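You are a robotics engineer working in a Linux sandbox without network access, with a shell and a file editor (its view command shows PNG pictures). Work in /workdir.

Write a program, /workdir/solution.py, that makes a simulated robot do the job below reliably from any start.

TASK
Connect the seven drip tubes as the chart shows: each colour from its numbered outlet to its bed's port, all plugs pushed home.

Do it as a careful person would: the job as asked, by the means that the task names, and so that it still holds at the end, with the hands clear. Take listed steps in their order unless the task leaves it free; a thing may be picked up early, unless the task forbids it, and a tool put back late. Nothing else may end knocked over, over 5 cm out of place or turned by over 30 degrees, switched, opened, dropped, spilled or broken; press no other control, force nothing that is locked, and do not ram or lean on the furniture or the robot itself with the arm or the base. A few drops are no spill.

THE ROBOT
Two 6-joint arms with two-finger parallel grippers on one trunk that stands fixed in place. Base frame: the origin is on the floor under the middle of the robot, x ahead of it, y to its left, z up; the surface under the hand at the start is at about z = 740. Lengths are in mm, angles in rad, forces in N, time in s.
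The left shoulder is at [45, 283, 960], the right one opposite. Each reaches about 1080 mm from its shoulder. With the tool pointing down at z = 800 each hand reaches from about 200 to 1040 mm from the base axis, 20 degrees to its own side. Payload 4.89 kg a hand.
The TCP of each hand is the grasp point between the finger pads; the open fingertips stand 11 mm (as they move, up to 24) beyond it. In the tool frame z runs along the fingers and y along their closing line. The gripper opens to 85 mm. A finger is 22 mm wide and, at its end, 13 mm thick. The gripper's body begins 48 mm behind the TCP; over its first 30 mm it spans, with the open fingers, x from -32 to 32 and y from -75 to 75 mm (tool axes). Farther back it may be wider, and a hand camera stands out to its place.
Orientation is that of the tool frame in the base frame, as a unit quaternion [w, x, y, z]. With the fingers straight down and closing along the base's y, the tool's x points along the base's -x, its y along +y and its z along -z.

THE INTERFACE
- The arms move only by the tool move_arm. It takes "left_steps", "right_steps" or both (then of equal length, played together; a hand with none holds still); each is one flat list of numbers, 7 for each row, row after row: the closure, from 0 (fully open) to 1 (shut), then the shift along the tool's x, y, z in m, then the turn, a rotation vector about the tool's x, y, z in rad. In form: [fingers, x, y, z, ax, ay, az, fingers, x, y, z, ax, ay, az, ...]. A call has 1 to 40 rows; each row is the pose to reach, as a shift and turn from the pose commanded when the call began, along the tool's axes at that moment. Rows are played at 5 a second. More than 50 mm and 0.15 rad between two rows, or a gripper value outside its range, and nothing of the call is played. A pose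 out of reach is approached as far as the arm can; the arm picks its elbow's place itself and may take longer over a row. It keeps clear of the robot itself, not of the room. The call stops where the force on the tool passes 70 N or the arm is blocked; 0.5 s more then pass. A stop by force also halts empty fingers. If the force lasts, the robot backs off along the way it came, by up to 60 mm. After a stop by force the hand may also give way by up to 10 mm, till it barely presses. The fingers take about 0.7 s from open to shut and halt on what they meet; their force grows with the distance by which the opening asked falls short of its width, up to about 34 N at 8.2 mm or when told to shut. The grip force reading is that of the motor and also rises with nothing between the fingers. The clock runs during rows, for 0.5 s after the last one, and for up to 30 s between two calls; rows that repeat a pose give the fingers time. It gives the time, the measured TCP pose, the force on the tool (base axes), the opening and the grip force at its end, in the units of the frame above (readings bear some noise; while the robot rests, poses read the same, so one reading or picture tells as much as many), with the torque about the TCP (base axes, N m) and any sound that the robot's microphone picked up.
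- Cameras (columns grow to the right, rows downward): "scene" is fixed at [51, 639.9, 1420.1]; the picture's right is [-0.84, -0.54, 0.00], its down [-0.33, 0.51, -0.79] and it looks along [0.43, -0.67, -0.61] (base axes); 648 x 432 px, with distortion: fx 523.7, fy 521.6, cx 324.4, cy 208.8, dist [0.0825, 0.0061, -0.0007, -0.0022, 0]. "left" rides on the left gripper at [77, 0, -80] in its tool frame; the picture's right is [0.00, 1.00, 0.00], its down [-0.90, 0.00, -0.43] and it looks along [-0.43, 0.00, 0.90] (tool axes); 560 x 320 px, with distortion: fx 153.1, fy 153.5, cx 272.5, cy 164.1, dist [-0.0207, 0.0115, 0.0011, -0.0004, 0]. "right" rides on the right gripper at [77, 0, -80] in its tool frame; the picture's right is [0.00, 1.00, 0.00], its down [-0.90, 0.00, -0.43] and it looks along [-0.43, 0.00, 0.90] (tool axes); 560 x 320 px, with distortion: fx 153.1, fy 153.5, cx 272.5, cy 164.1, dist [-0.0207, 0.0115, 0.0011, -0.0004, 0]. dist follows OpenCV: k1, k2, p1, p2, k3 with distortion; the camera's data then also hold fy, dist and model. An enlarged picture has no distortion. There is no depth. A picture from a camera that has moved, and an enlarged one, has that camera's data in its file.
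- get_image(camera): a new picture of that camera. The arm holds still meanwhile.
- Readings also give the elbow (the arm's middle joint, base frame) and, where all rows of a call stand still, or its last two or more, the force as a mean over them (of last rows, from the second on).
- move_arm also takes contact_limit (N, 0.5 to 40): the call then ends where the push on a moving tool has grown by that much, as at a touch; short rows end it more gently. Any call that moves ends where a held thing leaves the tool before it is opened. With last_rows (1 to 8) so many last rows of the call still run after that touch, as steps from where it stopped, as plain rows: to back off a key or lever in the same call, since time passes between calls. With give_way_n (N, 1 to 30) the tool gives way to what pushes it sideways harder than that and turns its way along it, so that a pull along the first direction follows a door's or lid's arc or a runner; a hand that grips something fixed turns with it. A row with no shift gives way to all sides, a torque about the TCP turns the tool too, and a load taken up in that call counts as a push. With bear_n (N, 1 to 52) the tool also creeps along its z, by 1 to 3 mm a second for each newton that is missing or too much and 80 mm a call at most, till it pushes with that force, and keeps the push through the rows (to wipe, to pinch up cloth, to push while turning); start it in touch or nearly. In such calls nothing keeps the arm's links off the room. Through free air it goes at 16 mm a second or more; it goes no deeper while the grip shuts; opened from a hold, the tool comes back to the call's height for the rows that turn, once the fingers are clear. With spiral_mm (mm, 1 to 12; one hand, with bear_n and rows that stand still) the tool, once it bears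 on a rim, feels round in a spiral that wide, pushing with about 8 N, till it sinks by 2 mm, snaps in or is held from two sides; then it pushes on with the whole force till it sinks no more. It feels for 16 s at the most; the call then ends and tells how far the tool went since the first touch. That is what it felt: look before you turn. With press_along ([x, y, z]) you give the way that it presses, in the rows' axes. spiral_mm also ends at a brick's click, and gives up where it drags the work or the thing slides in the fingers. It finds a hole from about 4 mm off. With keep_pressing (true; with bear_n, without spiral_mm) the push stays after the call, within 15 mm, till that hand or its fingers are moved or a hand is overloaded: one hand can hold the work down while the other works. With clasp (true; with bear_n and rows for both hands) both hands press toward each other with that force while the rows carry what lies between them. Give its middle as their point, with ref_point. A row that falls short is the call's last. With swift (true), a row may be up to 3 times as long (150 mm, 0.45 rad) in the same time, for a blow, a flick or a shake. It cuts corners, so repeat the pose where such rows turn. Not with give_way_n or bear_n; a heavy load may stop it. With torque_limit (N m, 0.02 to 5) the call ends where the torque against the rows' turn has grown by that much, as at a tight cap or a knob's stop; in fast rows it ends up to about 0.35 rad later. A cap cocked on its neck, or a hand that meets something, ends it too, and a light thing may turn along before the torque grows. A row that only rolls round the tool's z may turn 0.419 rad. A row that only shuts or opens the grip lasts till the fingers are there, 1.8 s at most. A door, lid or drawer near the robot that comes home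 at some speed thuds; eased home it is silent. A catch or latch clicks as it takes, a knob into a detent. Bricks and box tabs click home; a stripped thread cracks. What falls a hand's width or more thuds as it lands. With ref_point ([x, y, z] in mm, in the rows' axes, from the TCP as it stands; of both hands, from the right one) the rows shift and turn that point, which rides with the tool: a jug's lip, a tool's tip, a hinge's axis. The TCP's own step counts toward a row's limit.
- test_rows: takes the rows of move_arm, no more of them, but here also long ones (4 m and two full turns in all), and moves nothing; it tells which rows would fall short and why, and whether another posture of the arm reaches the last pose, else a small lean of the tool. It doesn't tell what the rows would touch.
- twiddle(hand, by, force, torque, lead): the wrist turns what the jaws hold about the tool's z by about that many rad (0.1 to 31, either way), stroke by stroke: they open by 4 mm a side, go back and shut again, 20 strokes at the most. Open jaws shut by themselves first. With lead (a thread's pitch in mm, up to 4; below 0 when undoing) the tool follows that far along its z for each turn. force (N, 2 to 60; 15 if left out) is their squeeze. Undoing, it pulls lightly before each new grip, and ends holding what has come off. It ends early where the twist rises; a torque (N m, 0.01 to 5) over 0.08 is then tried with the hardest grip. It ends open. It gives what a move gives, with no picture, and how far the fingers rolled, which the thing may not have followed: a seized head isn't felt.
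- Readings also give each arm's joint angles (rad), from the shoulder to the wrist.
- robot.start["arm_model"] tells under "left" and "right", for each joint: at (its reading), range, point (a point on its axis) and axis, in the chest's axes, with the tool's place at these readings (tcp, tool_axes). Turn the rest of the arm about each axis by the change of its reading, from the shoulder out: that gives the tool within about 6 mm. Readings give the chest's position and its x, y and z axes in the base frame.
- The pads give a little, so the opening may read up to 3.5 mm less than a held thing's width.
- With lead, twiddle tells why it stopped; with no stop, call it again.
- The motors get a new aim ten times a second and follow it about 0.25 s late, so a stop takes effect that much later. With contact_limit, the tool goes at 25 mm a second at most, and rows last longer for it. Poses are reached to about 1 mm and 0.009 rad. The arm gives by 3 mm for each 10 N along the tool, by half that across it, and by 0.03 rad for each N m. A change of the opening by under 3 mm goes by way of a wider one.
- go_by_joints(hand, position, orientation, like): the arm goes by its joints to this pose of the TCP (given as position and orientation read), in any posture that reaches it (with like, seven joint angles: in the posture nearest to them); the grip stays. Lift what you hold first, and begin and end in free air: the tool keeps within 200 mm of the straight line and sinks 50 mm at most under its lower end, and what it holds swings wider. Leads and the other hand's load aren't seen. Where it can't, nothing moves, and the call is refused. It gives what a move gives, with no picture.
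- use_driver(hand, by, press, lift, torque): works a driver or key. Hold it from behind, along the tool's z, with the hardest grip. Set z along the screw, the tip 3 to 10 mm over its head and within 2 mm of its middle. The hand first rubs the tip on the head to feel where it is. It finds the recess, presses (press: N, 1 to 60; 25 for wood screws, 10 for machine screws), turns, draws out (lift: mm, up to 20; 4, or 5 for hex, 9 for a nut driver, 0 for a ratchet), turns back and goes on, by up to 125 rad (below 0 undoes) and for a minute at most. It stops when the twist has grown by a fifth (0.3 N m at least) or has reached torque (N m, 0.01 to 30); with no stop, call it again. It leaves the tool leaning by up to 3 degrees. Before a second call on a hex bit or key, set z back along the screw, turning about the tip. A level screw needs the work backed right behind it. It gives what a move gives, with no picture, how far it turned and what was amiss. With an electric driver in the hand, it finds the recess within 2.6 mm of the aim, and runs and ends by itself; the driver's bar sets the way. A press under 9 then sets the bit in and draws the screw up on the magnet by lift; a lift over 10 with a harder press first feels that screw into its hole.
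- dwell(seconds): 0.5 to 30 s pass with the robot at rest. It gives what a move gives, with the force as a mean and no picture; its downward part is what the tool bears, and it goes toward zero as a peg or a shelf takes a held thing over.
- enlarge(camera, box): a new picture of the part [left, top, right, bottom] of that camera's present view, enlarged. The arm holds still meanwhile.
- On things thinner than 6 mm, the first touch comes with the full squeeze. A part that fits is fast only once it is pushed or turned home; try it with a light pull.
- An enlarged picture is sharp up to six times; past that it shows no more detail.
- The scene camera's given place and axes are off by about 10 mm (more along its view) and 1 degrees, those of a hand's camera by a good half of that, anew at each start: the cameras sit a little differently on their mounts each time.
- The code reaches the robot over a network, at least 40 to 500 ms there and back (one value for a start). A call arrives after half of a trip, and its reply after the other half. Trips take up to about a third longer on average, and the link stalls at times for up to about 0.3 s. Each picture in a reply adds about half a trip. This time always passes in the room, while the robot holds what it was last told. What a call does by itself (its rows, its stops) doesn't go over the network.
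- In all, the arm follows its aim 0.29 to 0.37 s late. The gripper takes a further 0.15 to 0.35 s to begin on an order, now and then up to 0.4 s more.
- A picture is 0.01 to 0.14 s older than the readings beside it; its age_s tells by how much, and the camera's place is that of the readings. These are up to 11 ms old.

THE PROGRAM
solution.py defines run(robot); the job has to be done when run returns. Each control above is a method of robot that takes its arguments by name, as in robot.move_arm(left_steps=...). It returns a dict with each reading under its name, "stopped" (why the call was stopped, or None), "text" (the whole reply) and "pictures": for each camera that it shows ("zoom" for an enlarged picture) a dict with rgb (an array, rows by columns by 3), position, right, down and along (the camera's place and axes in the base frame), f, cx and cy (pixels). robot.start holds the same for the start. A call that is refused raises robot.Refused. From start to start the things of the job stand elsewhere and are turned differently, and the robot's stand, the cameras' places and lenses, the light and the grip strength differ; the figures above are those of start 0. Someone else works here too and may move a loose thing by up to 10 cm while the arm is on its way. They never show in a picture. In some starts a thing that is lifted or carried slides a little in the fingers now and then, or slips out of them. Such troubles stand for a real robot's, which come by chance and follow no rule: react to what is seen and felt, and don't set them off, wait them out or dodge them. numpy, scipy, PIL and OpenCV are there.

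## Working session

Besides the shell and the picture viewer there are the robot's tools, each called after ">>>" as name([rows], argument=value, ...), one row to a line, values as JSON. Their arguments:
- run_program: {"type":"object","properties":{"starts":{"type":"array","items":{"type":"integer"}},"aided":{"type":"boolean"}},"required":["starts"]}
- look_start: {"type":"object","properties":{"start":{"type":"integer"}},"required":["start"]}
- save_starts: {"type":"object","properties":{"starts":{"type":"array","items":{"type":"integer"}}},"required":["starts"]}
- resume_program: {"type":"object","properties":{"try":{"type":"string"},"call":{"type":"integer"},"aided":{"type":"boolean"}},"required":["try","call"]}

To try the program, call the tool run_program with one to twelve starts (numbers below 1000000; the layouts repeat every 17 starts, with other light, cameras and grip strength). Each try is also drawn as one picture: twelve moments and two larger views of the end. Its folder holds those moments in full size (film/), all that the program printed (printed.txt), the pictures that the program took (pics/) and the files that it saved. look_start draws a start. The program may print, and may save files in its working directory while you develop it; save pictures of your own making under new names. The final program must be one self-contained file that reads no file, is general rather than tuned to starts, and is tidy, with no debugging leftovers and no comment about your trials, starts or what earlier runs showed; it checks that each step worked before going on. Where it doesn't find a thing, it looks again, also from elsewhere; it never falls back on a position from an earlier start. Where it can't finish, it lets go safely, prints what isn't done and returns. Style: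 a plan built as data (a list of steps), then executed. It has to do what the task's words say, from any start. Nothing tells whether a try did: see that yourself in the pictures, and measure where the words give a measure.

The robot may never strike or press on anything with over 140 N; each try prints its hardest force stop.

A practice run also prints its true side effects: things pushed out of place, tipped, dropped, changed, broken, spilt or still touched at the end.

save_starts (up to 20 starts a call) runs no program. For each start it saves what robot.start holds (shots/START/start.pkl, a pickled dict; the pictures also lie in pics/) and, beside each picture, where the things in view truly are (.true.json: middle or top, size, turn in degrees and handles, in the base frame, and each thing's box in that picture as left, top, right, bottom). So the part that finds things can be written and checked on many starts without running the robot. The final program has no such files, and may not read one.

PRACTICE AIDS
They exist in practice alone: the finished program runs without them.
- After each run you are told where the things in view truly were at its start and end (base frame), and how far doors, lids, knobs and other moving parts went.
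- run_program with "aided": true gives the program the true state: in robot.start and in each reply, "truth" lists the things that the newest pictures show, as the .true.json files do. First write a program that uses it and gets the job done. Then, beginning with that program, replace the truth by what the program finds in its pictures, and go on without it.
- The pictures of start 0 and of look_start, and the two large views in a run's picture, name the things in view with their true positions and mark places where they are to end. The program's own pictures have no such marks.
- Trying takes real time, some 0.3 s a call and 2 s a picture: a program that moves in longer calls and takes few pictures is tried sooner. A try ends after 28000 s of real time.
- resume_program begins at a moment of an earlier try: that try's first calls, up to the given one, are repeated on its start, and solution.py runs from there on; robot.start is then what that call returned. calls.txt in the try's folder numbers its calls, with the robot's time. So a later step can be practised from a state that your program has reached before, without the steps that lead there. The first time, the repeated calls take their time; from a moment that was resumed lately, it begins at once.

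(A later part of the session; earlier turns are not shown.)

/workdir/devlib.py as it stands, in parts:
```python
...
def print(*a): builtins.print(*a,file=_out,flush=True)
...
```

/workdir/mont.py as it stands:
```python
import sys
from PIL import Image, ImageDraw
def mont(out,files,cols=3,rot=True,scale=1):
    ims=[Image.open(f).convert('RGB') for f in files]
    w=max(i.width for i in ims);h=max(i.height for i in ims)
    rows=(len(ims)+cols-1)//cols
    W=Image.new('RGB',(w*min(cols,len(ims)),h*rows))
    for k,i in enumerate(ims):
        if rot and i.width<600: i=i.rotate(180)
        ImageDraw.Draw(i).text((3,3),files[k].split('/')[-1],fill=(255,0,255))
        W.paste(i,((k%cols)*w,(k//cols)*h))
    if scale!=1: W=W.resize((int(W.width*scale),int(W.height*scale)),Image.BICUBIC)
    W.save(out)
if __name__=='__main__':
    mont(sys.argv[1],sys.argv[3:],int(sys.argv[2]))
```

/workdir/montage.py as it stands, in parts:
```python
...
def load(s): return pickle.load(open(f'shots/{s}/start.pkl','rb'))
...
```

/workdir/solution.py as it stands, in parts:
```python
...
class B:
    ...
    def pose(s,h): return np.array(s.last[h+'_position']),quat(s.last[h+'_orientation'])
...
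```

View /workdir/v/a.png

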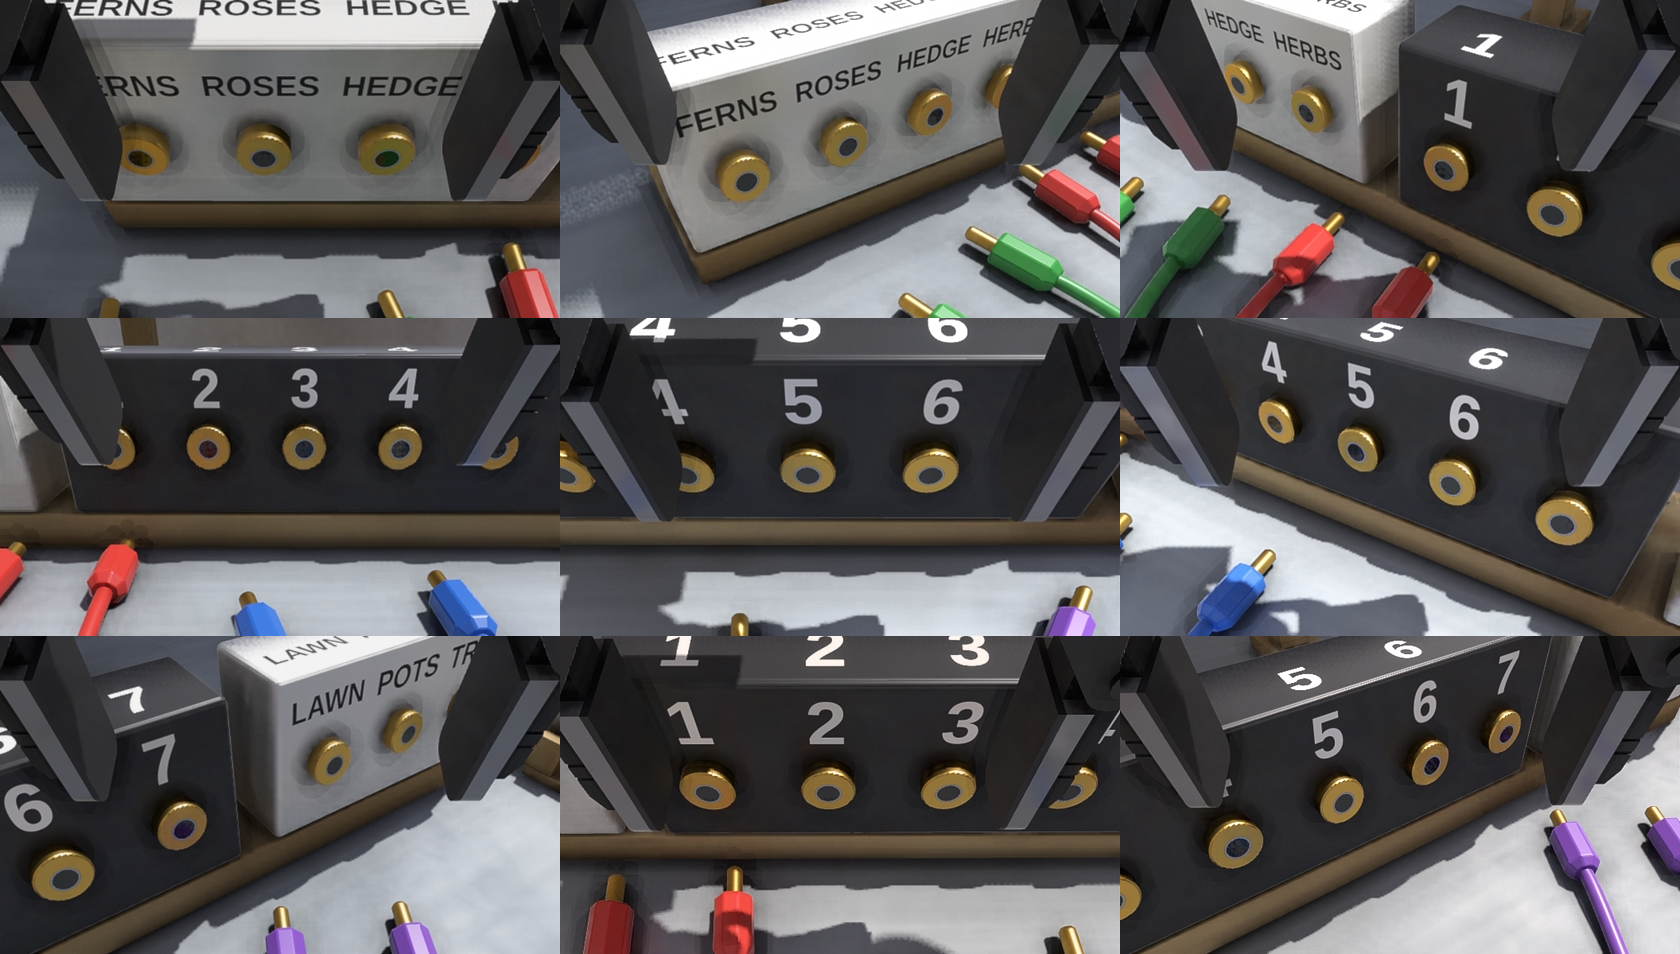

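```bash
cd /workdir; python - <<'E'
import json,pickle,numpy as np
for s in range(17):
    T={}
    for c in('scene','left','right'):
        for t in json.load(open(f'shots/{s}/pics/000_{c}.true.json'))['things']:
            T[(t['name'],tuple(t['centre']))]=t
    z=min(t['centre'][2] for t in T.values() if 'plug' in t['name'])
    st=pickle.load(open(f'shots/{s}/start.pkl','rb'))
    pl=np.array([t['centre'] for t in T.values() if 'plug' in t['name']])
    print(s,z,st['left_position'],st['right_position'],st['chest position'],pl.min(0),pl.max(0),sorted({k[0] for k in T if 'plug' not in k[0] and 'tube' not in k[0]}))
E
cat > kin.py <<'E'
import pickle,numpy as np
from scipy.spatial.transform import Rotation as Rot
S=pickle.load(open('/workdir/shots/0/start.pkl','rb'));M=S['arm_model'];C=np.array(S['chest position'])
def fk(h,q):
    m=M[h];R=np.eye(3);t=np.zeros(3);P=[];A=[]
    for a,p,q0,qi in zip(m['axis'],m['point'],m['at'],q):
        a=np.array(a);p=np.array(p);P.append(R@p+t+C);A.append(R@a)
        Ri=Rot.from_rotvec(a*(qi-q0)).as_matrix();t=t+R@(p-Ri@p);R=R@Ri
    return R@np.array(m['tcp'])+t+C,R@np.array(m['tool_axes']).T,np.array(P),np.array(A)
def ik(h,p,R,q=None):
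    q=np.array(M[h]['at'] if q is None else q,float);rg=np.array(M[h]['range'])
    for i in range(100):
        p0,R0,P,A=fk(h,q);e=np.r_[(p-p0)/300,Rot.from_matrix(R@R0.T).as_rotvec()]
        J=np.r_[np.cross(A,p0-P).T/300,A.T]
        if np.linalg.norm(e)<1e-4:break
        d=J.T@np.linalg.solve(J@J.T+1e-3*np.eye(6),e);q=np.clip(q+d*min(1,.3/np.abs(d).max()),rg[:,0],rg[:,1])
    return q,np.linalg.norm(e)*300,np.linalg.svd(J)[1][-1],P
E
cat runs/010_start0/out.txt | cut -c1-260 | head -70
```

```text
0 747.0 [567.2, 229.7, 1105.6] [593.5, -214.4, 1037.4] [-0.2, -0.0, 959.9] [ 364. -223.  747.] [517. 342. 747.] []
1 747.0 [604.7, 227.6, 1112.1] [564.1, -222.0, 1097.4] [0.1, 0.1, 960.0] [ 618. -297.  747.] [676. 283. 748.] []
2 747.0 [548.7, 114.4, 1036.8] [517.9, -344.6, 1048.1] [-0.0, 0.0, 959.9] [ 406. -316.  747.] [609. 256. 748.] []
3 747.0 [654.1, 238.8, 1084.0] [619.3, -303.9, 1081.8] [0.2, 0.2, 960.0] [ 401. -152.  747.] [563. 263. 753.] []
4 747.0 [553.5, 87.4, 1042.1] [601.1, -470.8, 1033.6] [0.0, -0.1, 960.0] [ 315. -334.  747.] [524. 225. 748.] []
5 747.0 [505.5, 310.1, 1078.2] [644.0, -222.9, 1081.4] [-0.1, -0.0, 959.9] [523. -92. 747.] [640. 431. 748.] []
6 747.0 [632.9, 373.9, 1110.6] [531.5, -178.3, 1081.7] [0.2, -0.1, 960.1] [447. -88. 747.] [623. 357. 748.] []
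7 747.0 [636.6, 162.3, 1045.0] [599.4, -336.3, 1072.2] [-0.0, -0.1, 959.9] [ 405. -286.  747.] [573. 269. 748.] []
8 747.0 [541.9, 144.1, 1037.0] [589.8, -350.8, 1036.4] [-0.1, 0.1, 960.1] [ 393. -272.  747.] [518. 255. 748.] []
9 747.0 [671.6, 386.5, 1055.1] [527.9, -188.5, 1051.8] [0.1, -0.1, 960.1] [ 486. -100.  747.] [659. 392. 750.] []
10 747.0 [573.7, 387.6, 1037.1] [557.0, -62.1, 1097.7] [0.1, 0.1, 960.1] [492. -45. 747.] [613. 446. 748.] []
11 747.0 [652.6, 226.5, 1063.5] [514.9, -221.5, 1116.7] [0.0, 0.0, 960.0] [ 384. -167.  747.] [559. 210. 747.] []
12 747.0 [500.6, 352.6, 1064.3] [472.5, -40.1, 1109.8] [0.1, 0.1, 960.0] [ 473. -167.  747.] [572. 518. 748.] []
13 747.0 [543.2, 138.3, 1063.9] [578.4, -381.6, 1014.3] [0.2, -0.0, 959.9] [ 354. -302.  747.] [570. 215. 747.] []
14 747.0 [539.7, 151.5, 1053.2] [565.7, -346.8, 1037.5] [-0.1, -0.1, 959.8] [ 391. -320.  747.] [628. 303. 748.] []
15 747.0 [666.1, 330.2, 1024.9] [513.3, -225.2, 1042.7] [0.0, -0.1, 959.9] [ 460. -222.  747.] [601. 303. 747.] []
16 747.0 [560.2, 207.2, 1026.2] [527.4, -189.6, 1032.2] [0.1, -0.1, 959.8] [ 655. -214.  747.] [852. 264. 747.] []
dwell None [([352.0, 12.0, 850.0], -164.0, 27, ''), ([426.0, 60.0, 1061.0], -90.0, 90, '')]
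dwell None [([352.0, 12.0, 850.0], -164.0, 27, ''), ([426.0, 60.0, 1061.0], -90.0, 90, '')]
dwell None [([352.0, 12.0, 850.0], -164.0, 27, ''), ([426.0, 60.0, 1061.0], -90.0, 90, '')]
dwell None [([352.0, 12.0, 850.0], -164.0, 27, ''), ([426.0, 60.0, 1061.0], -90.0, 90, '')]
go 46.0 None [318.3, -129.6, 941.7] [-65.4  35.3  29. ] F [0.6, -0.6, -0.3] M [0.0, 0.03, 0.01] open 42.3 0.0 []
a None [([352.0, 12.0, 850.0], -164.0, 27, ''), ([426.0, 60.0, 1061.0], -90.0, 90, '')]
go 49.5 None [425.5, -51.3, 936.8] [-63.7  49.1 -16.4] F [-0.6, 0.1, 1.2] M [-0.01, -0.04, -0.06] open 42.3 0.1 []
b None [([351.0, 9.0, 850.0], -165.0, 27, ''), ([426.0, 60.0, 1061.0], -90.0, 90, '')]
go 52.4 None [361.6, -33.1, 898.3] [-75.4  47.7  -0.3] F [-0.5, 0.3, 0.3] M [0.01, 0.04, 0.02] open 42.3 0.0 []
go 55.1 None [354.7, -3.7, 869.5] [-74.9  48.2   0.2] F [-0.3, -0.2, 0.7] M [-0.02, 0.0, 0.03] open 42.3 0.1 []
go 58.2 None [354.7, -3.8, 869.4] [-74.9  48.2   0.2] F [-0.4, 0.1, 0.5] M [0.01, 0.02, 0.01] open 14.9 34.1 []
held None [([351.0, 12.0, 845.0], -164.0, 15, ''), ([426.0, 60.0, 1061.0], -90.0, 90, '')]
go2 left 63.1 None [436.3, 234.4, 880.0] [ -0.4 -15.1   0.5] F [-0.9, -0.1, -0.4] M [-0.02, 0.03, 0.07] open 14.5 34.1 []
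go2 right 63.1 None [435.2, 30.4, 879.5] [ -0.1 -14.8   0.1] F [0.2, 1.0, 0.2] M [0.03, -0.03, -0.05] open 14.1 33.5 []
side None [([450.0, 31.0, 854.0], -89.0, 77, ''), ([447.0, 234.0, 861.0], -90.0, 90, '')]
go2 left 65.8 None [493.7, 235.1, 808.7] [ -0.1 -14.9  -0.3] F [-0.2, -0.3, -0.7] M [-0.03, 0.02, 0.05] open 14.5 33.7 []
go2 right 65.8 None [464.7, 30.3, 848.9] [  0.4 -15.1  -0.3] F [0.5, 0.9, -0.4] M [0.03, -0.01, -0.03] open 14.1 34.2 []
pre None [([479.0, 31.0, 824.0], -88.0, 77, ''), ([505.0, 235.0, 789.0], -90.0, 90, '')]
```

```bash
cd /workdir; mkdir -p src; cat > src/a_core.py <<'E'
import itertools
from dataclasses import dataclass

import cv2
import numpy as np
from scipy import ndimage
from scipy.optimize import least_squares, minimize
from scipy.spatial.transform import Rotation

# ---------------------------------------------------------------- the job
# The chart: tube colour -> (outlet, bed).
CHART = {
    "red": ("1", "ROSES"), "blue": ("2", "FERNS"), "yellow": ("3", "HEDGE"),
    "green": ("4", "HERBS"), "orange": ("5", "LAWN"), "purple": ("6", "TREE"),
    "white": ("7", "POTS"),
}
# The manifold: each port's place along it (mm to the left of outlet 4).
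PORTS = {
    "FERNS": 305, "ROSES": 265, "HEDGE": 225, "HERBS": 185,
    "1": 120, "2": 80, "3": 40, "4": 0, "5": -40, "6": -80, "7": -120,
    "LAWN": -185, "POTS": -225, "TREE": -265,
}
PORT_HEIGHT = 50.0          # bore axes above the bench
BORE_R, RING_R = 4.7, 10.0
TUBE_R, TUBE_LENGTH = 3.0, 330.0
PIN_R, PIN_LENGTH = 3.0, 14.0
PLUG_R, PLUG_PRISM, PLUG_LENGTH = 7.2, 23.0, 28.0

# ---------------------------------------------------------------- the robot
HANDS = ("left", "right")
SIDE = {"left": 1, "right": -1}
OTHER = {"left": "right", "right": "left"}
FINGERTIP = 24.0            # tips of nearly shut fingers beyond the TCP
LENS_F, LENS_CENTRE, LENS_SIZE = 153.3, np.array([272.5, 164.1]), np.array([560, 320])
X, Y, Z = np.eye(3)


class Trouble(Exception):
    """A step did not work out."""


def unit(v):
    return v / np.linalg.norm(v, axis=-1, keepdims=True)


def turn(axis, degrees):
    return Rotation.from_rotvec(np.radians(degrees) * np.asarray(axis, float)).as_matrix()


def rotvec(R):
    return Rotation.from_matrix(R).as_rotvec()


def spin(v):
    return Rotation.from_rotvec(v).as_matrix()


def frame(x, z):
    """The rotation with this x axis and its z axis as near to z as can be."""
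    y = unit(np.cross(z, x))
    return np.column_stack([unit(x), y, np.cross(unit(x), y)])


def tool(yaw=0.0, pitch=0.0, roll=0.0):
    """Fingers down and closing along y, then pitched forward, rolled and yawed (degrees)."""
    return turn(Z, yaw) @ turn(X, roll) @ turn(Y, 180 - pitch)


def closure(opening):
    return float(np.interp(-opening, [-85, -51.4, -34.3, -25.3, -12.8, 0], [0, .4, .6, .7, .84, 1]))


@dataclass
class Pose:
    p: np.ndarray
    R: np.ndarray

    def __matmul__(self, other):
        return Pose(self.p + self.R @ other.p, self.R @ other.R)

    def inv(self):
        return Pose(-self.R.T @ self.p, self.R.T)

    def at(self, points):
        return np.asarray(points, float) @ self.R.T + self.p

    def local(self, points):
        return (np.asarray(points, float) - self.p) @ self.R

    def shifted(self, d):
        return Pose(self.p + d, self.R)

    def toward(self, other, t):
        return Pose(self.p + t * (other.p - self.p), self.R @ spin(t * rotvec(self.R.T @ other.R)))


CAMERA = Pose(np.array([77.0, 0, -80]), turn(Y, -25.5) @ turn(Z, 90))


class View:
    """An enlarged picture of a hand camera, with the camera's place."""

    def __init__(self, hand, picture, mount):
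        self.hand, self.rgb, self.f = hand, picture["rgb"], picture["f"]
        self.centre = np.array([picture["cx"], picture["cy"]])
        axes = np.column_stack([picture[k] for k in ("right", "down", "along")])
        self.nominal = Pose(np.array(picture["position"], float), Rotation.from_matrix(axes).as_matrix())
        self.tool = self.nominal @ CAMERA.inv()
        self.set_mount(mount)

    def set_mount(self, mount):
        self.camera = self.nominal @ Pose(mount[:3], spin(mount[3:]))

    def project(self, points):
        q = self.camera.local(points)
        return q[..., :2] / np.maximum(q[..., 2:], 1e-3) * self.f + self.centre

    def rays(self, pixels):
        q = (np.asarray(pixels, float) - self.centre) / self.f
        return unit(np.concatenate([q, np.ones_like(q[..., :1])], -1) @ self.camera.R.T)

    def sees(self, points, margin=1):
        u = self.project(points)
        return ((u >= margin) & (u <= np.array(self.rgb.shape[1::-1]) - 1 - margin)).all(-1)

    def sample(self, image, points):
        """The image's values where these points of the room appear."""
        u = self.project(points).astype(np.float32)
        flat = u.reshape(-1, 2)
        flat = np.pad(flat, ((0, -len(flat) % 512), (0, 0))).reshape(-1, 512, 2)
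        out = cv2.remap(image, flat, None, cv2.INTER_LINEAR, borderMode=cv2.BORDER_REPLICATE)
        return out.reshape(-1, *image.shape[2:])[:u.size // 2].reshape(u.shape[:-1] + image.shape[2:])


class Arms:
    """Moves in the base frame, readings and pictures."""

    def __init__(self, robot):
        self.robot = robot
        self.grip = {h: 1.0 if robot.start[h + "_finger_force"] > 10 else closure(robot.start[h + "_opening"])
                     for h in HANDS}
        self.mount = {h: np.zeros(6) for h in HANDS}
        self.pose, self.heard = {}, ""
        self.read(robot.start)

    def read(self, reply):
        self.reply = reply
        self.heard += "".join(line for line in reply["text"].splitlines() if "heard" in line)
        for h in HANDS:
            R = Rotation.from_quat(np.roll(reply[h + "_orientation"], -1)).as_matrix()
            self.pose[h] = Pose(np.array(reply[h + "_position"], float), R)

    def opening(self, hand):
        return self.reply[hand + "_opening"]

    def force(self, hand):
        return np.array(self.reply[hand + "_ft_force"])

    def rows(self, hand, origin, poses):
        steps = [origin.inv() @ pose for pose in poses]
        return [float(v) for s in steps for v in (self.grip[hand], *(s.p / 1000), *rotvec(s.R))]

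    def path(self, ways, step):
        """Rows through each hand's way points, the hands keeping pace with each other."""
        out = {h: [] for h in ways}
        here = {h: self.pose[h] for h in ways}
        for goals in zip(*ways.values()):
            legs = [here[h].inv() @ goal for h, goal in zip(ways, goals)]
            n = max(max(np.linalg.norm(leg.p) / step, np.linalg.norm(rotvec(leg.R)) / min(.14, step / 200))
                    for leg in legs)
            n = max(1, int(np.ceil(n)))
            for h, goal in zip(ways, goals):
                out[h] += [here[h].toward(goal, (i + 1) / n) for i in range(n)]
                here[h] = goal
        return out

    def move(self, ways, step=45.0, settle=0, **options):
        """Move along {hand: pose or list of poses}; returns why it stopped early, or None."""
        ways = {h: w if isinstance(w, list) else [w] for h, w in ways.items()}
        path = {h: rows + rows[-1:] * settle for h, rows in self.path(ways, step).items()}
        origin = dict(self.pose)
        for i in range(0, len(path[next(iter(path))]), 40):
            steps = {h + "_steps": self.rows(h, origin[h], path[h][i:i + 40]) for h in path}
            self.read(self.robot.move_arm(**steps, **options))
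            if self.reply["stopped"]:
                return self.reply["stopped"]
            origin = {h: path[h][i:i + 40][-1] for h in path}
        return None

    def fingers(self, hand, opening):
        self.grip[hand] = closure(opening)
        self.move({hand: self.pose[hand]}, settle=1)

    def look(self, hand, point, zoom):
        """An enlarged picture round this point of the room."""
        q = (self.pose[hand] @ CAMERA).local(point)
        half = LENS_SIZE / 2 / zoom
        middle = np.clip(q[:2] / max(q[2], 1) * LENS_F + LENS_CENTRE, half, LENS_SIZE - half)
        box = [int(round(v)) for v in (*(middle - half), *(middle + half))]
        view = View(hand, self.robot.enlarge(camera=hand, box=box)["pictures"]["zoom"], self.mount[hand])
        self.pose[hand] = view.tool
        return view
E
cat > src/dev.py <<'E'

# ---- development aids
import pickle, builtins, time
_out=open('out.txt','w')
np.set_printoptions(suppress=True,precision=1,linewidth=200)
def log(*a): builtins.print(*a,file=_out,flush=True)
LOG=[]
def keep(tag,**k):
    LOG.append(dict(tag=tag,**k))
    with open('log.pkl','ab') as f: pickle.dump(LOG[-1],f)
def vd(v): return dict(hand=v.hand,rgb=v.rgb,f=v.f,centre=v.centre,p=v.nominal.p,R=v.nominal.R,cp=v.camera.p,cR=v.camera.R)
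def ypr(R): return Rotation.from_matrix(R@tool().T).as_euler('ZXY',degrees=True)[[0,2,1]]*[1,-1,1]
def tr(r,name): return [(t['name'][-4:],t['centre'],t.get('yaw'),t.get('tilt'),t.get('corners','')) for t in r.get('truth',[]) if t['name'].startswith(name)]
def st(A,h,tag=''):
    l=A.reply; log(tag,l['clock'],h,(l['stopped'] or '')[:150],A.pose[h].p,ypr(A.pose[h].R),'F',l[h+'_ft_force'],'open',l[h+'_opening'],l[h+'_finger_force'],A.heard)
E
cat > e1.py <<'E'
def run(robot):
    A=Arms(robot); h='left'
    A.move({'right':Pose(np.array([450,-350,1000.]),tool())})
    for s in (130,):
        P=np.array([492,134,740.])-s*np.array([np.cos(.087),np.sin(.087),0])
        P=np.array([385,123,740.])
        A.grip[h]=closure(24)
        A.move({h:[Pose(P+[0,0,100],tool(5)),Pose(P+[0,0,36],tool(5))]}); st(A,h,'above')
        keep('above',v=vd(A.look(h,P,3)))
        A.move({h:Pose(P+[0,0,20],tool(5))},step=2,contact_limit=4); st(A,h,'touch')
        A.move({h:A.pose[h].shifted(Z*1)}); st(A,h,'up1')
        A.fingers(h,0); st(A,h,'shut')
        keep('held',v=vd(A.look(h,P,3)))
        A.move({h:[Pose(np.array([385,123,900.]),tool(5)),Pose(np.array([420,60,1080.]),tool(0))]},step=30,settle=5); st(A,h,'lift')
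        log(tr(robot.get_image(camera='scene'),'red'))
        keep('lift',v=vd(A.look(h,[420,60,900],2)))
        keep('lift',v=vd(A.look('right',[420,60,900],2)))
        for pitch in (-30,30):
            A.move({h:Pose(np.array([420,60,1080.]),tool(0,pitch))},settle=5); st(A,h,'pitch')
            log(tr(robot.get_image(camera='scene'),'red'))
        for roll in (-30,30):
            A.move({h:Pose(np.array([420,60,1080.]),tool(0,0,roll))},settle=5); st(A,h,'roll')
            log(tr(robot.get_image(camera='scene'),'red'))
E
cat src/a_core.py src/dev.py e1.py > solution.py; python -c "
exec(open('src/a_core.py').read())
print(CAMERA.R.T.round(3), tool().round(2), tool(0,20)[:,2])"
```

```text
[[ 0.     1.     0.   ]
 [-0.903  0.    -0.431]
 [-0.431  0.     0.903]] [[-1.  0.  0.]
 [ 0.  1.  0.]
 [-0.  0. -1.]] [ 0.34202014  0.         -0.93969262]
```

>>> run_program(starts=[0], aided=true)

```text
start 0: the program ran to its end; ended at 32 s after 19 calls; force stops 0; side effects: none; picture: runs/013_start0/film.png
truly, at the start (base frame, mm): red drip tube middle [416.0, 104.0, 744.0]; red plug middle [517.0, 88.0, 747.0], turned -85.0 degrees; red plug middle [513.0, 136.0, 747.0], turned -85.0 degrees; blue drip tube middle [385.0, -27.0, 744.0]; blue plug middle [489.0, -44.0, 747.0], turned -85.0 degrees; blue plug middle [474.0, 27.0, 747.0], turned -74.0 degrees; yellow drip tube middle [390.0, 308.0, 744.0]; yellow plug middle [488.0, 294.0, 747.0], turned -91.0 degrees; yellow plug middle [489.0, 342.0, 747.0], turned -91.0 degrees; green drip tube middle [391.0, 175.0, 744.0]; green plug middle [493.0, 184.0, 747.0], turned -71.0 degrees; green plug middle [478.0, 229.0, 747.0], turned -72.0 degrees; orange drip tube middle [268.0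, -189.0, 744.0]; orange plug middle [369.0, -176.0, 747.0], turned -96.0 degrees; orange plug middle [364.0, -223.0, 747.0], turned -96.0 degrees; purple drip tube middle [405.0, -137.0, 744.0]
truly, at the end (base frame, mm): red drip tube middle [416.0, 104.0, 744.0]; red plug middle [517.0, 88.0, 747.0], turned -85.0 degrees; red plug middle [513.0, 136.0, 747.0], turned -86.0 degrees; blue drip tube middle [385.0, -27.0, 744.0]; blue plug middle [489.0, -44.0, 747.0], turned -85.0 degrees; blue plug middle [474.0, 27.0, 747.0], turned -74.0 degrees; yellow drip tube middle [390.0, 308.0, 744.0]; yellow plug middle [488.0, 294.0, 747.0], turned -91.0 degrees; yellow plug middle [489.0, 342.0, 747.0], turned -91.0 degrees; green drip tube middle [392.0, 170.0, 744.0]; green plug middle [491.0, 183.0, 747.0], turned -67.0 degrees; green plug middle [477.0, 229.0, 747.0], turned -68.0 degrees; orange drip tube middle [268.0, -189.0, 744.0]; orange plug middle [369.0, -176.0, 747.0], turned -96.0 degrees; orange plug middle [364.0, -223.0, 747.0], turned -96.0 degrees; purple drip tube middle [405.0, -137.0, 744.0]
```

```bash
cd /workdir; cat runs/013_start0/out.txt | cut -c1-330; python mont.py v/a.png 2 runs/013_start0/pics/*zoom.png
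```

```text
above 4.9 left  [385.3 122.9 776.2] [ 5. -0.  0.] F [0.3, -0.2, 0.0] open 24.2 0.1 
touch 7.5 left stopped in row 6 (left hand): the force on the tool changed by as much as was asked; the commanded pose now lies on the row's line, as far along as th [384.6 123.3 769.8] [ 4.9 -0.   0. ] F [-0.9, 0.1, 1.0] open 24.2 0.1 
up1 8.7 left  [384.6 123.3 769.9] [ 5.  -0.  -0.1] F [0.5, 0.1, 1.4] open 24.2 0.1 
shut 10.6 left  [384.6 123.5 770. ] [ 5.  -0.  -0.1] F [0.5, 0.2, 1.0] open 0.0 27.7 
lift 15.6 left  [ 419.8   59.6 1079.1] [ 0.3  0.1 -0.1] F [-0.3, 0.1, 0.7] open 0.0 27.5 
[('tube', [416.0, 104.0, 744.0], None, None, [[351.0, 116.0, 743.0], [354.0, 82.0, 743.0], [496.0, 86.0, 747.0], [492.0, 134.0, 747.0]]), ('plug', [517.0, 88.0, 747.0], -85.0, 90, ''), ('plug', [513.0, 136.0, 747.0], -86.0, 90, '')]
pitch 19.8 left  [ 419.8   59.9 1081. ] [ -0.3 -30.3   0.3] F [0.4, -1.1, -0.2] open 0.0 26.9 
[('tube', [416.0, 104.0, 744.0], None, None, [[351.0, 116.0, 743.0], [354.0, 82.0, 743.0], [496.0, 86.0, 747.0], [492.0, 134.0, 747.0]]), ('plug', [517.0, 88.0, 747.0], -85.0, 90, ''), ('plug', [513.0, 136.0, 747.0], -86.0, 90, '')]
pitch 23.9 left  [ 420.1   59.6 1079.5] [ 0.1 30.  -0. ] F [-1.0, 0.0, 0.4] open 0.0 27.6 
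[('tube', [416.0, 104.0, 744.0], None, None, [[351.0, 116.0, 743.0], [354.0, 82.0, 743.0], [496.0, 86.0, 747.0], [492.0, 134.0, 747.0]]), ('plug', [517.0, 88.0, 747.0], -85.0, 90, ''), ('plug', [513.0, 136.0, 747.0], -86.0, 90, '')]
roll 27.6 left  [ 420.3   60.3 1080.4] [  0.1  -0.  -30.1] F [-0.1, -0.6, 0.1] open 0.0 27.2 
[('tube', [416.0, 104.0, 744.0], None, None, [[351.0, 116.0, 743.0], [354.0, 82.0, 743.0], [496.0, 86.0, 747.0], [492.0, 134.0, 747.0]]), ('plug', [517.0, 88.0, 747.0], -85.0, 90, ''), ('plug', [513.0, 136.0, 747.0], -86.0, 90, '')]
roll 31.7 left  [ 420.3   59.4 1080.6] [ 0.   0.1 29.9] F [-0.3, -0.5, -0.7] open 0.0 27.0 
[('tube', [416.0, 104.0, 744.0], None, None, [[351.0, 116.0, 743.0], [354.0, 82.0, 743.0], [496.0, 86.0, 747.0], [492.0, 134.0, 747.0]]), ('plug', [517.0, 88.0, 747.0], -85.0, 90, ''), ('plug', [513.0, 136.0, 747.0], -86.0, 90, '')]
```

View /workdir/v/a.png

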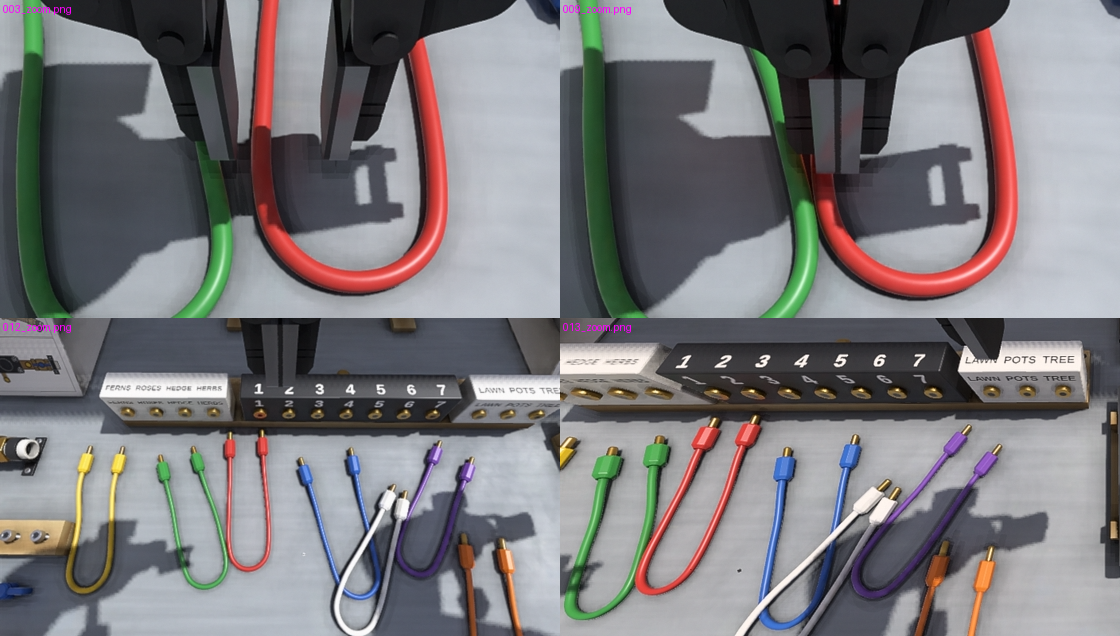

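```bash
cd /workdir; cat > e1.py <<'E'
def run(robot):
    A=Arms(robot); h='right'
    A.move({'left':Pose(np.array([450,350,1000.]),tool())})
    for s in (130,):
        P=np.array([385,79,740.])
        A.grip[h]=closure(20)
        A.move({h:[Pose(P+[0,0,100],tool(2)),Pose(P+[0,0,36],tool(2))]}); st(A,h,'above')
        keep('above',v=vd(A.look(h,P,3)))
        A.move({h:Pose(P+[0,0,20],tool(2))},step=2,contact_limit=4); st(A,h,'touch')
        A.move({h:A.pose[h].shifted(Z*1)}); st(A,h,'up1')
        A.fingers(h,0); st(A,h,'shut')
        keep('held',v=vd(A.look(h,P,3)))
        A.move({h:[Pose(np.array([385,79,900.]),tool(2)),Pose(np.array([420,60,1080.]),tool(0))]},step=30,settle=5); st(A,h,'lift')
        log(tr(robot.get_image(camera='scene'),'red'))
        keep('lift',v=vd(A.look(h,[420,60,900],2)))
        keep('lift',v=vd(A.look('left',[420,60,900],2)))
        for pitch in (-30,30):
            A.move({h:Pose(np.array([420,60,1080.]),tool(0,pitch))},settle=5); st(A,h,'pitch')
            log(tr(robot.get_image(camera='scene'),'red'))
        for roll in (-30,30):
            A.move({h:Pose(np.array([420,60,1080.]),tool(0,0,roll))},settle=5); st(A,h,'roll')
            log(tr(robot.get_image(camera='scene'),'red'))
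E
cat src/a_core.py src/dev.py e1.py > solution.py
```

```text
(no output)
```

>>> run_program(starts=[0], aided=true)

```text
start 0: the program ran to its end; ended at 33 s after 19 calls; force stops 0; side effects: dt red tube is still touched; picture: runs/014_start0/film.png
truly, at the start (base frame, mm): red drip tube middle [416.0, 104.0, 744.0]; red plug middle [517.0, 88.0, 747.0], turned -85.0 degrees; red plug middle [513.0, 136.0, 747.0], turned -85.0 degrees; blue drip tube middle [385.0, -27.0, 744.0]; blue plug middle [489.0, -44.0, 747.0], turned -85.0 degrees; blue plug middle [474.0, 27.0, 747.0], turned -74.0 degrees; yellow drip tube middle [390.0, 308.0, 744.0]; yellow plug middle [488.0, 294.0, 747.0], turned -91.0 degrees; yellow plug middle [489.0, 342.0, 747.0], turned -91.0 degrees; green drip tube middle [391.0, 175.0, 744.0]; green plug middle [493.0, 184.0, 747.0], turned -71.0 degrees; green plug middle [478.0, 229.0, 747.0], turned -72.0 degrees; orange drip tube middle [268.0, -189.0, 744.0]; orange plug middle [369.0, -176.0, 747.0], turned -96.0 degrees; orange plug middle [364.0, -223.0, 747.0], turned -96.0 degrees; purple drip tube middle [405.0, -137.0, 744.0]
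truly, at the end (base frame, mm): red drip tube middle [429.0, 71.0, 1009.0]; red plug middle [537.0, 73.0, 1007.0], turned 6.0 degrees; red plug middle [454.0, 73.0, 881.0], turned 3.0 degrees; blue drip tube middle [385.0, -27.0, 744.0]; blue plug middle [489.0, -44.0, 747.0], turned -85.0 degrees; blue plug middle [474.0, 27.0, 747.0], turned -74.0 degrees; yellow drip tube middle [390.0, 308.0, 744.0]; yellow plug middle [488.0, 294.0, 747.0], turned -91.0 degrees; yellow plug middle [489.0, 342.0, 747.0], turned -91.0 degrees; green drip tube middle [391.0, 175.0, 744.0]; green plug middle [493.0, 184.0, 747.0], turned -71.0 degrees; green plug middle [478.0, 229.0, 747.0], turned -72.0 degrees; orange drip tube middle [268.0, -189.0, 744.0]; orange plug middle [369.0, -176.0, 747.0], turned -96.0 degrees; orange plug middle [364.0, -223.0, 747.0], turned -96.0 degrees; purple drip tube middle [405.0, -137.0, 744.0]
```

```bash
cd /workdir; cat runs/014_start0/out.txt | cut -c1-330; python mont.py v/a.png 3 runs/014_start0/pics/*zoom.png runs/014_start0/pics/0[1-9]*scene.png
```

```text
above 5.3 right  [384.1  80.6 776.1] [1.8 0.  0.1] F [-1.1, 0.1, 0.5] open 20.8 0.1 
touch 8.4 right stopped in row 8 (right hand): the force on the tool changed by as much as was asked; the commanded pose now lies on the row's line, as far along as t [385.2  77.9 764.2] [ 2.3 -0.3 -0.1] F [0.1, 0.1, 2.2] open 20.8 0.1 
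up1 9.6 right  [385.9  78.6 764.2] [ 2.3 -0.3 -0.1] F [1.0, -0.3, -0.4] open 20.8 0.0 
shut 11.7 right  [385.9  78.6 764.3] [ 2.3 -0.3 -0.1] F [0.2, 0.3, -0.2] open 5.2 33.9 
lift 16.5 right  [ 417.    60.8 1081.3] [-0.   0.2 -0.1] F [-1.9, 0.4, 0.5] open 5.2 33.9 
[('tube', [426.0, 61.0, 1008.0], None, None, [[370.0, 59.0, 1030.0], [370.0, 59.0, 1030.0], [518.0, 65.0, 1020.0], [518.0, 65.0, 1020.0]]), ('plug', [535.0, 65.0, 1009.0], 8.0, 57, ''), ('plug', [451.0, 63.0, 879.0], 3.0, 22, '')]
pitch 20.7 right  [ 420.    60.8 1081.3] [ -0.1 -30.3   0.1] F [1.0, 0.4, -0.5] open 5.2 33.6 
[('tube', [405.0, 60.0, 1014.0], None, None, [[355.0, 58.0, 1049.0], [355.0, 58.0, 1041.0], [485.0, 64.0, 984.0], [485.0, 64.0, 984.0]]), ('plug', [497.0, 64.0, 967.0], 6.0, 37, ''), ('plug', [412.0, 58.0, 895.0], 4.0, 16, '')]
pitch 24.7 right  [ 420.4   59.3 1079.9] [-0.  30.1 -0.1] F [-0.4, 0.4, -0.7] open 5.2 33.9 
[('tube', [453.0, 58.0, 1011.0], None, None, [[398.0, 58.0, 1021.0], [398.0, 58.0, 1021.0], [538.0, 65.0, 1070.0], [538.0, 65.0, 1070.0]]), ('plug', [559.0, 66.0, 1066.0], 41.0, 81, ''), ('plug', [498.0, 53.0, 875.0], 3.0, 27, '')]
roll 28.3 right  [ 419.9   60.7 1080.6] [ -0.2   0.3 -30.3] F [0.8, 0.5, 0.0] open 5.5 33.9 
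[('tube', [430.0, 49.0, 1010.0], None, None, [[373.0, 48.0, 1032.0], [373.0, 48.0, 1032.0], [521.0, 51.0, 1022.0], [521.0, 51.0, 1022.0]]), ('plug', [538.0, 51.0, 1011.0], 7.0, 58, ''), ('plug', [456.0, 52.0, 883.0], 4.0, 24, '')]
roll 32.4 right  [ 420.1   60.2 1079.7] [-0.2 -0.4 30.3] F [0.5, 0.5, 0.3] open 5.5 33.7 
[('tube', [429.0, 70.0, 1009.0], None, None, [[373.0, 70.0, 1031.0], [373.0, 70.0, 1031.0], [520.0, 74.0, 1018.0], [520.0, 74.0, 1018.0]]), ('plug', [537.0, 73.0, 1007.0], 8.0, 56, ''), ('plug', [453.0, 69.0, 880.0], 3.0, 22, '')]
```

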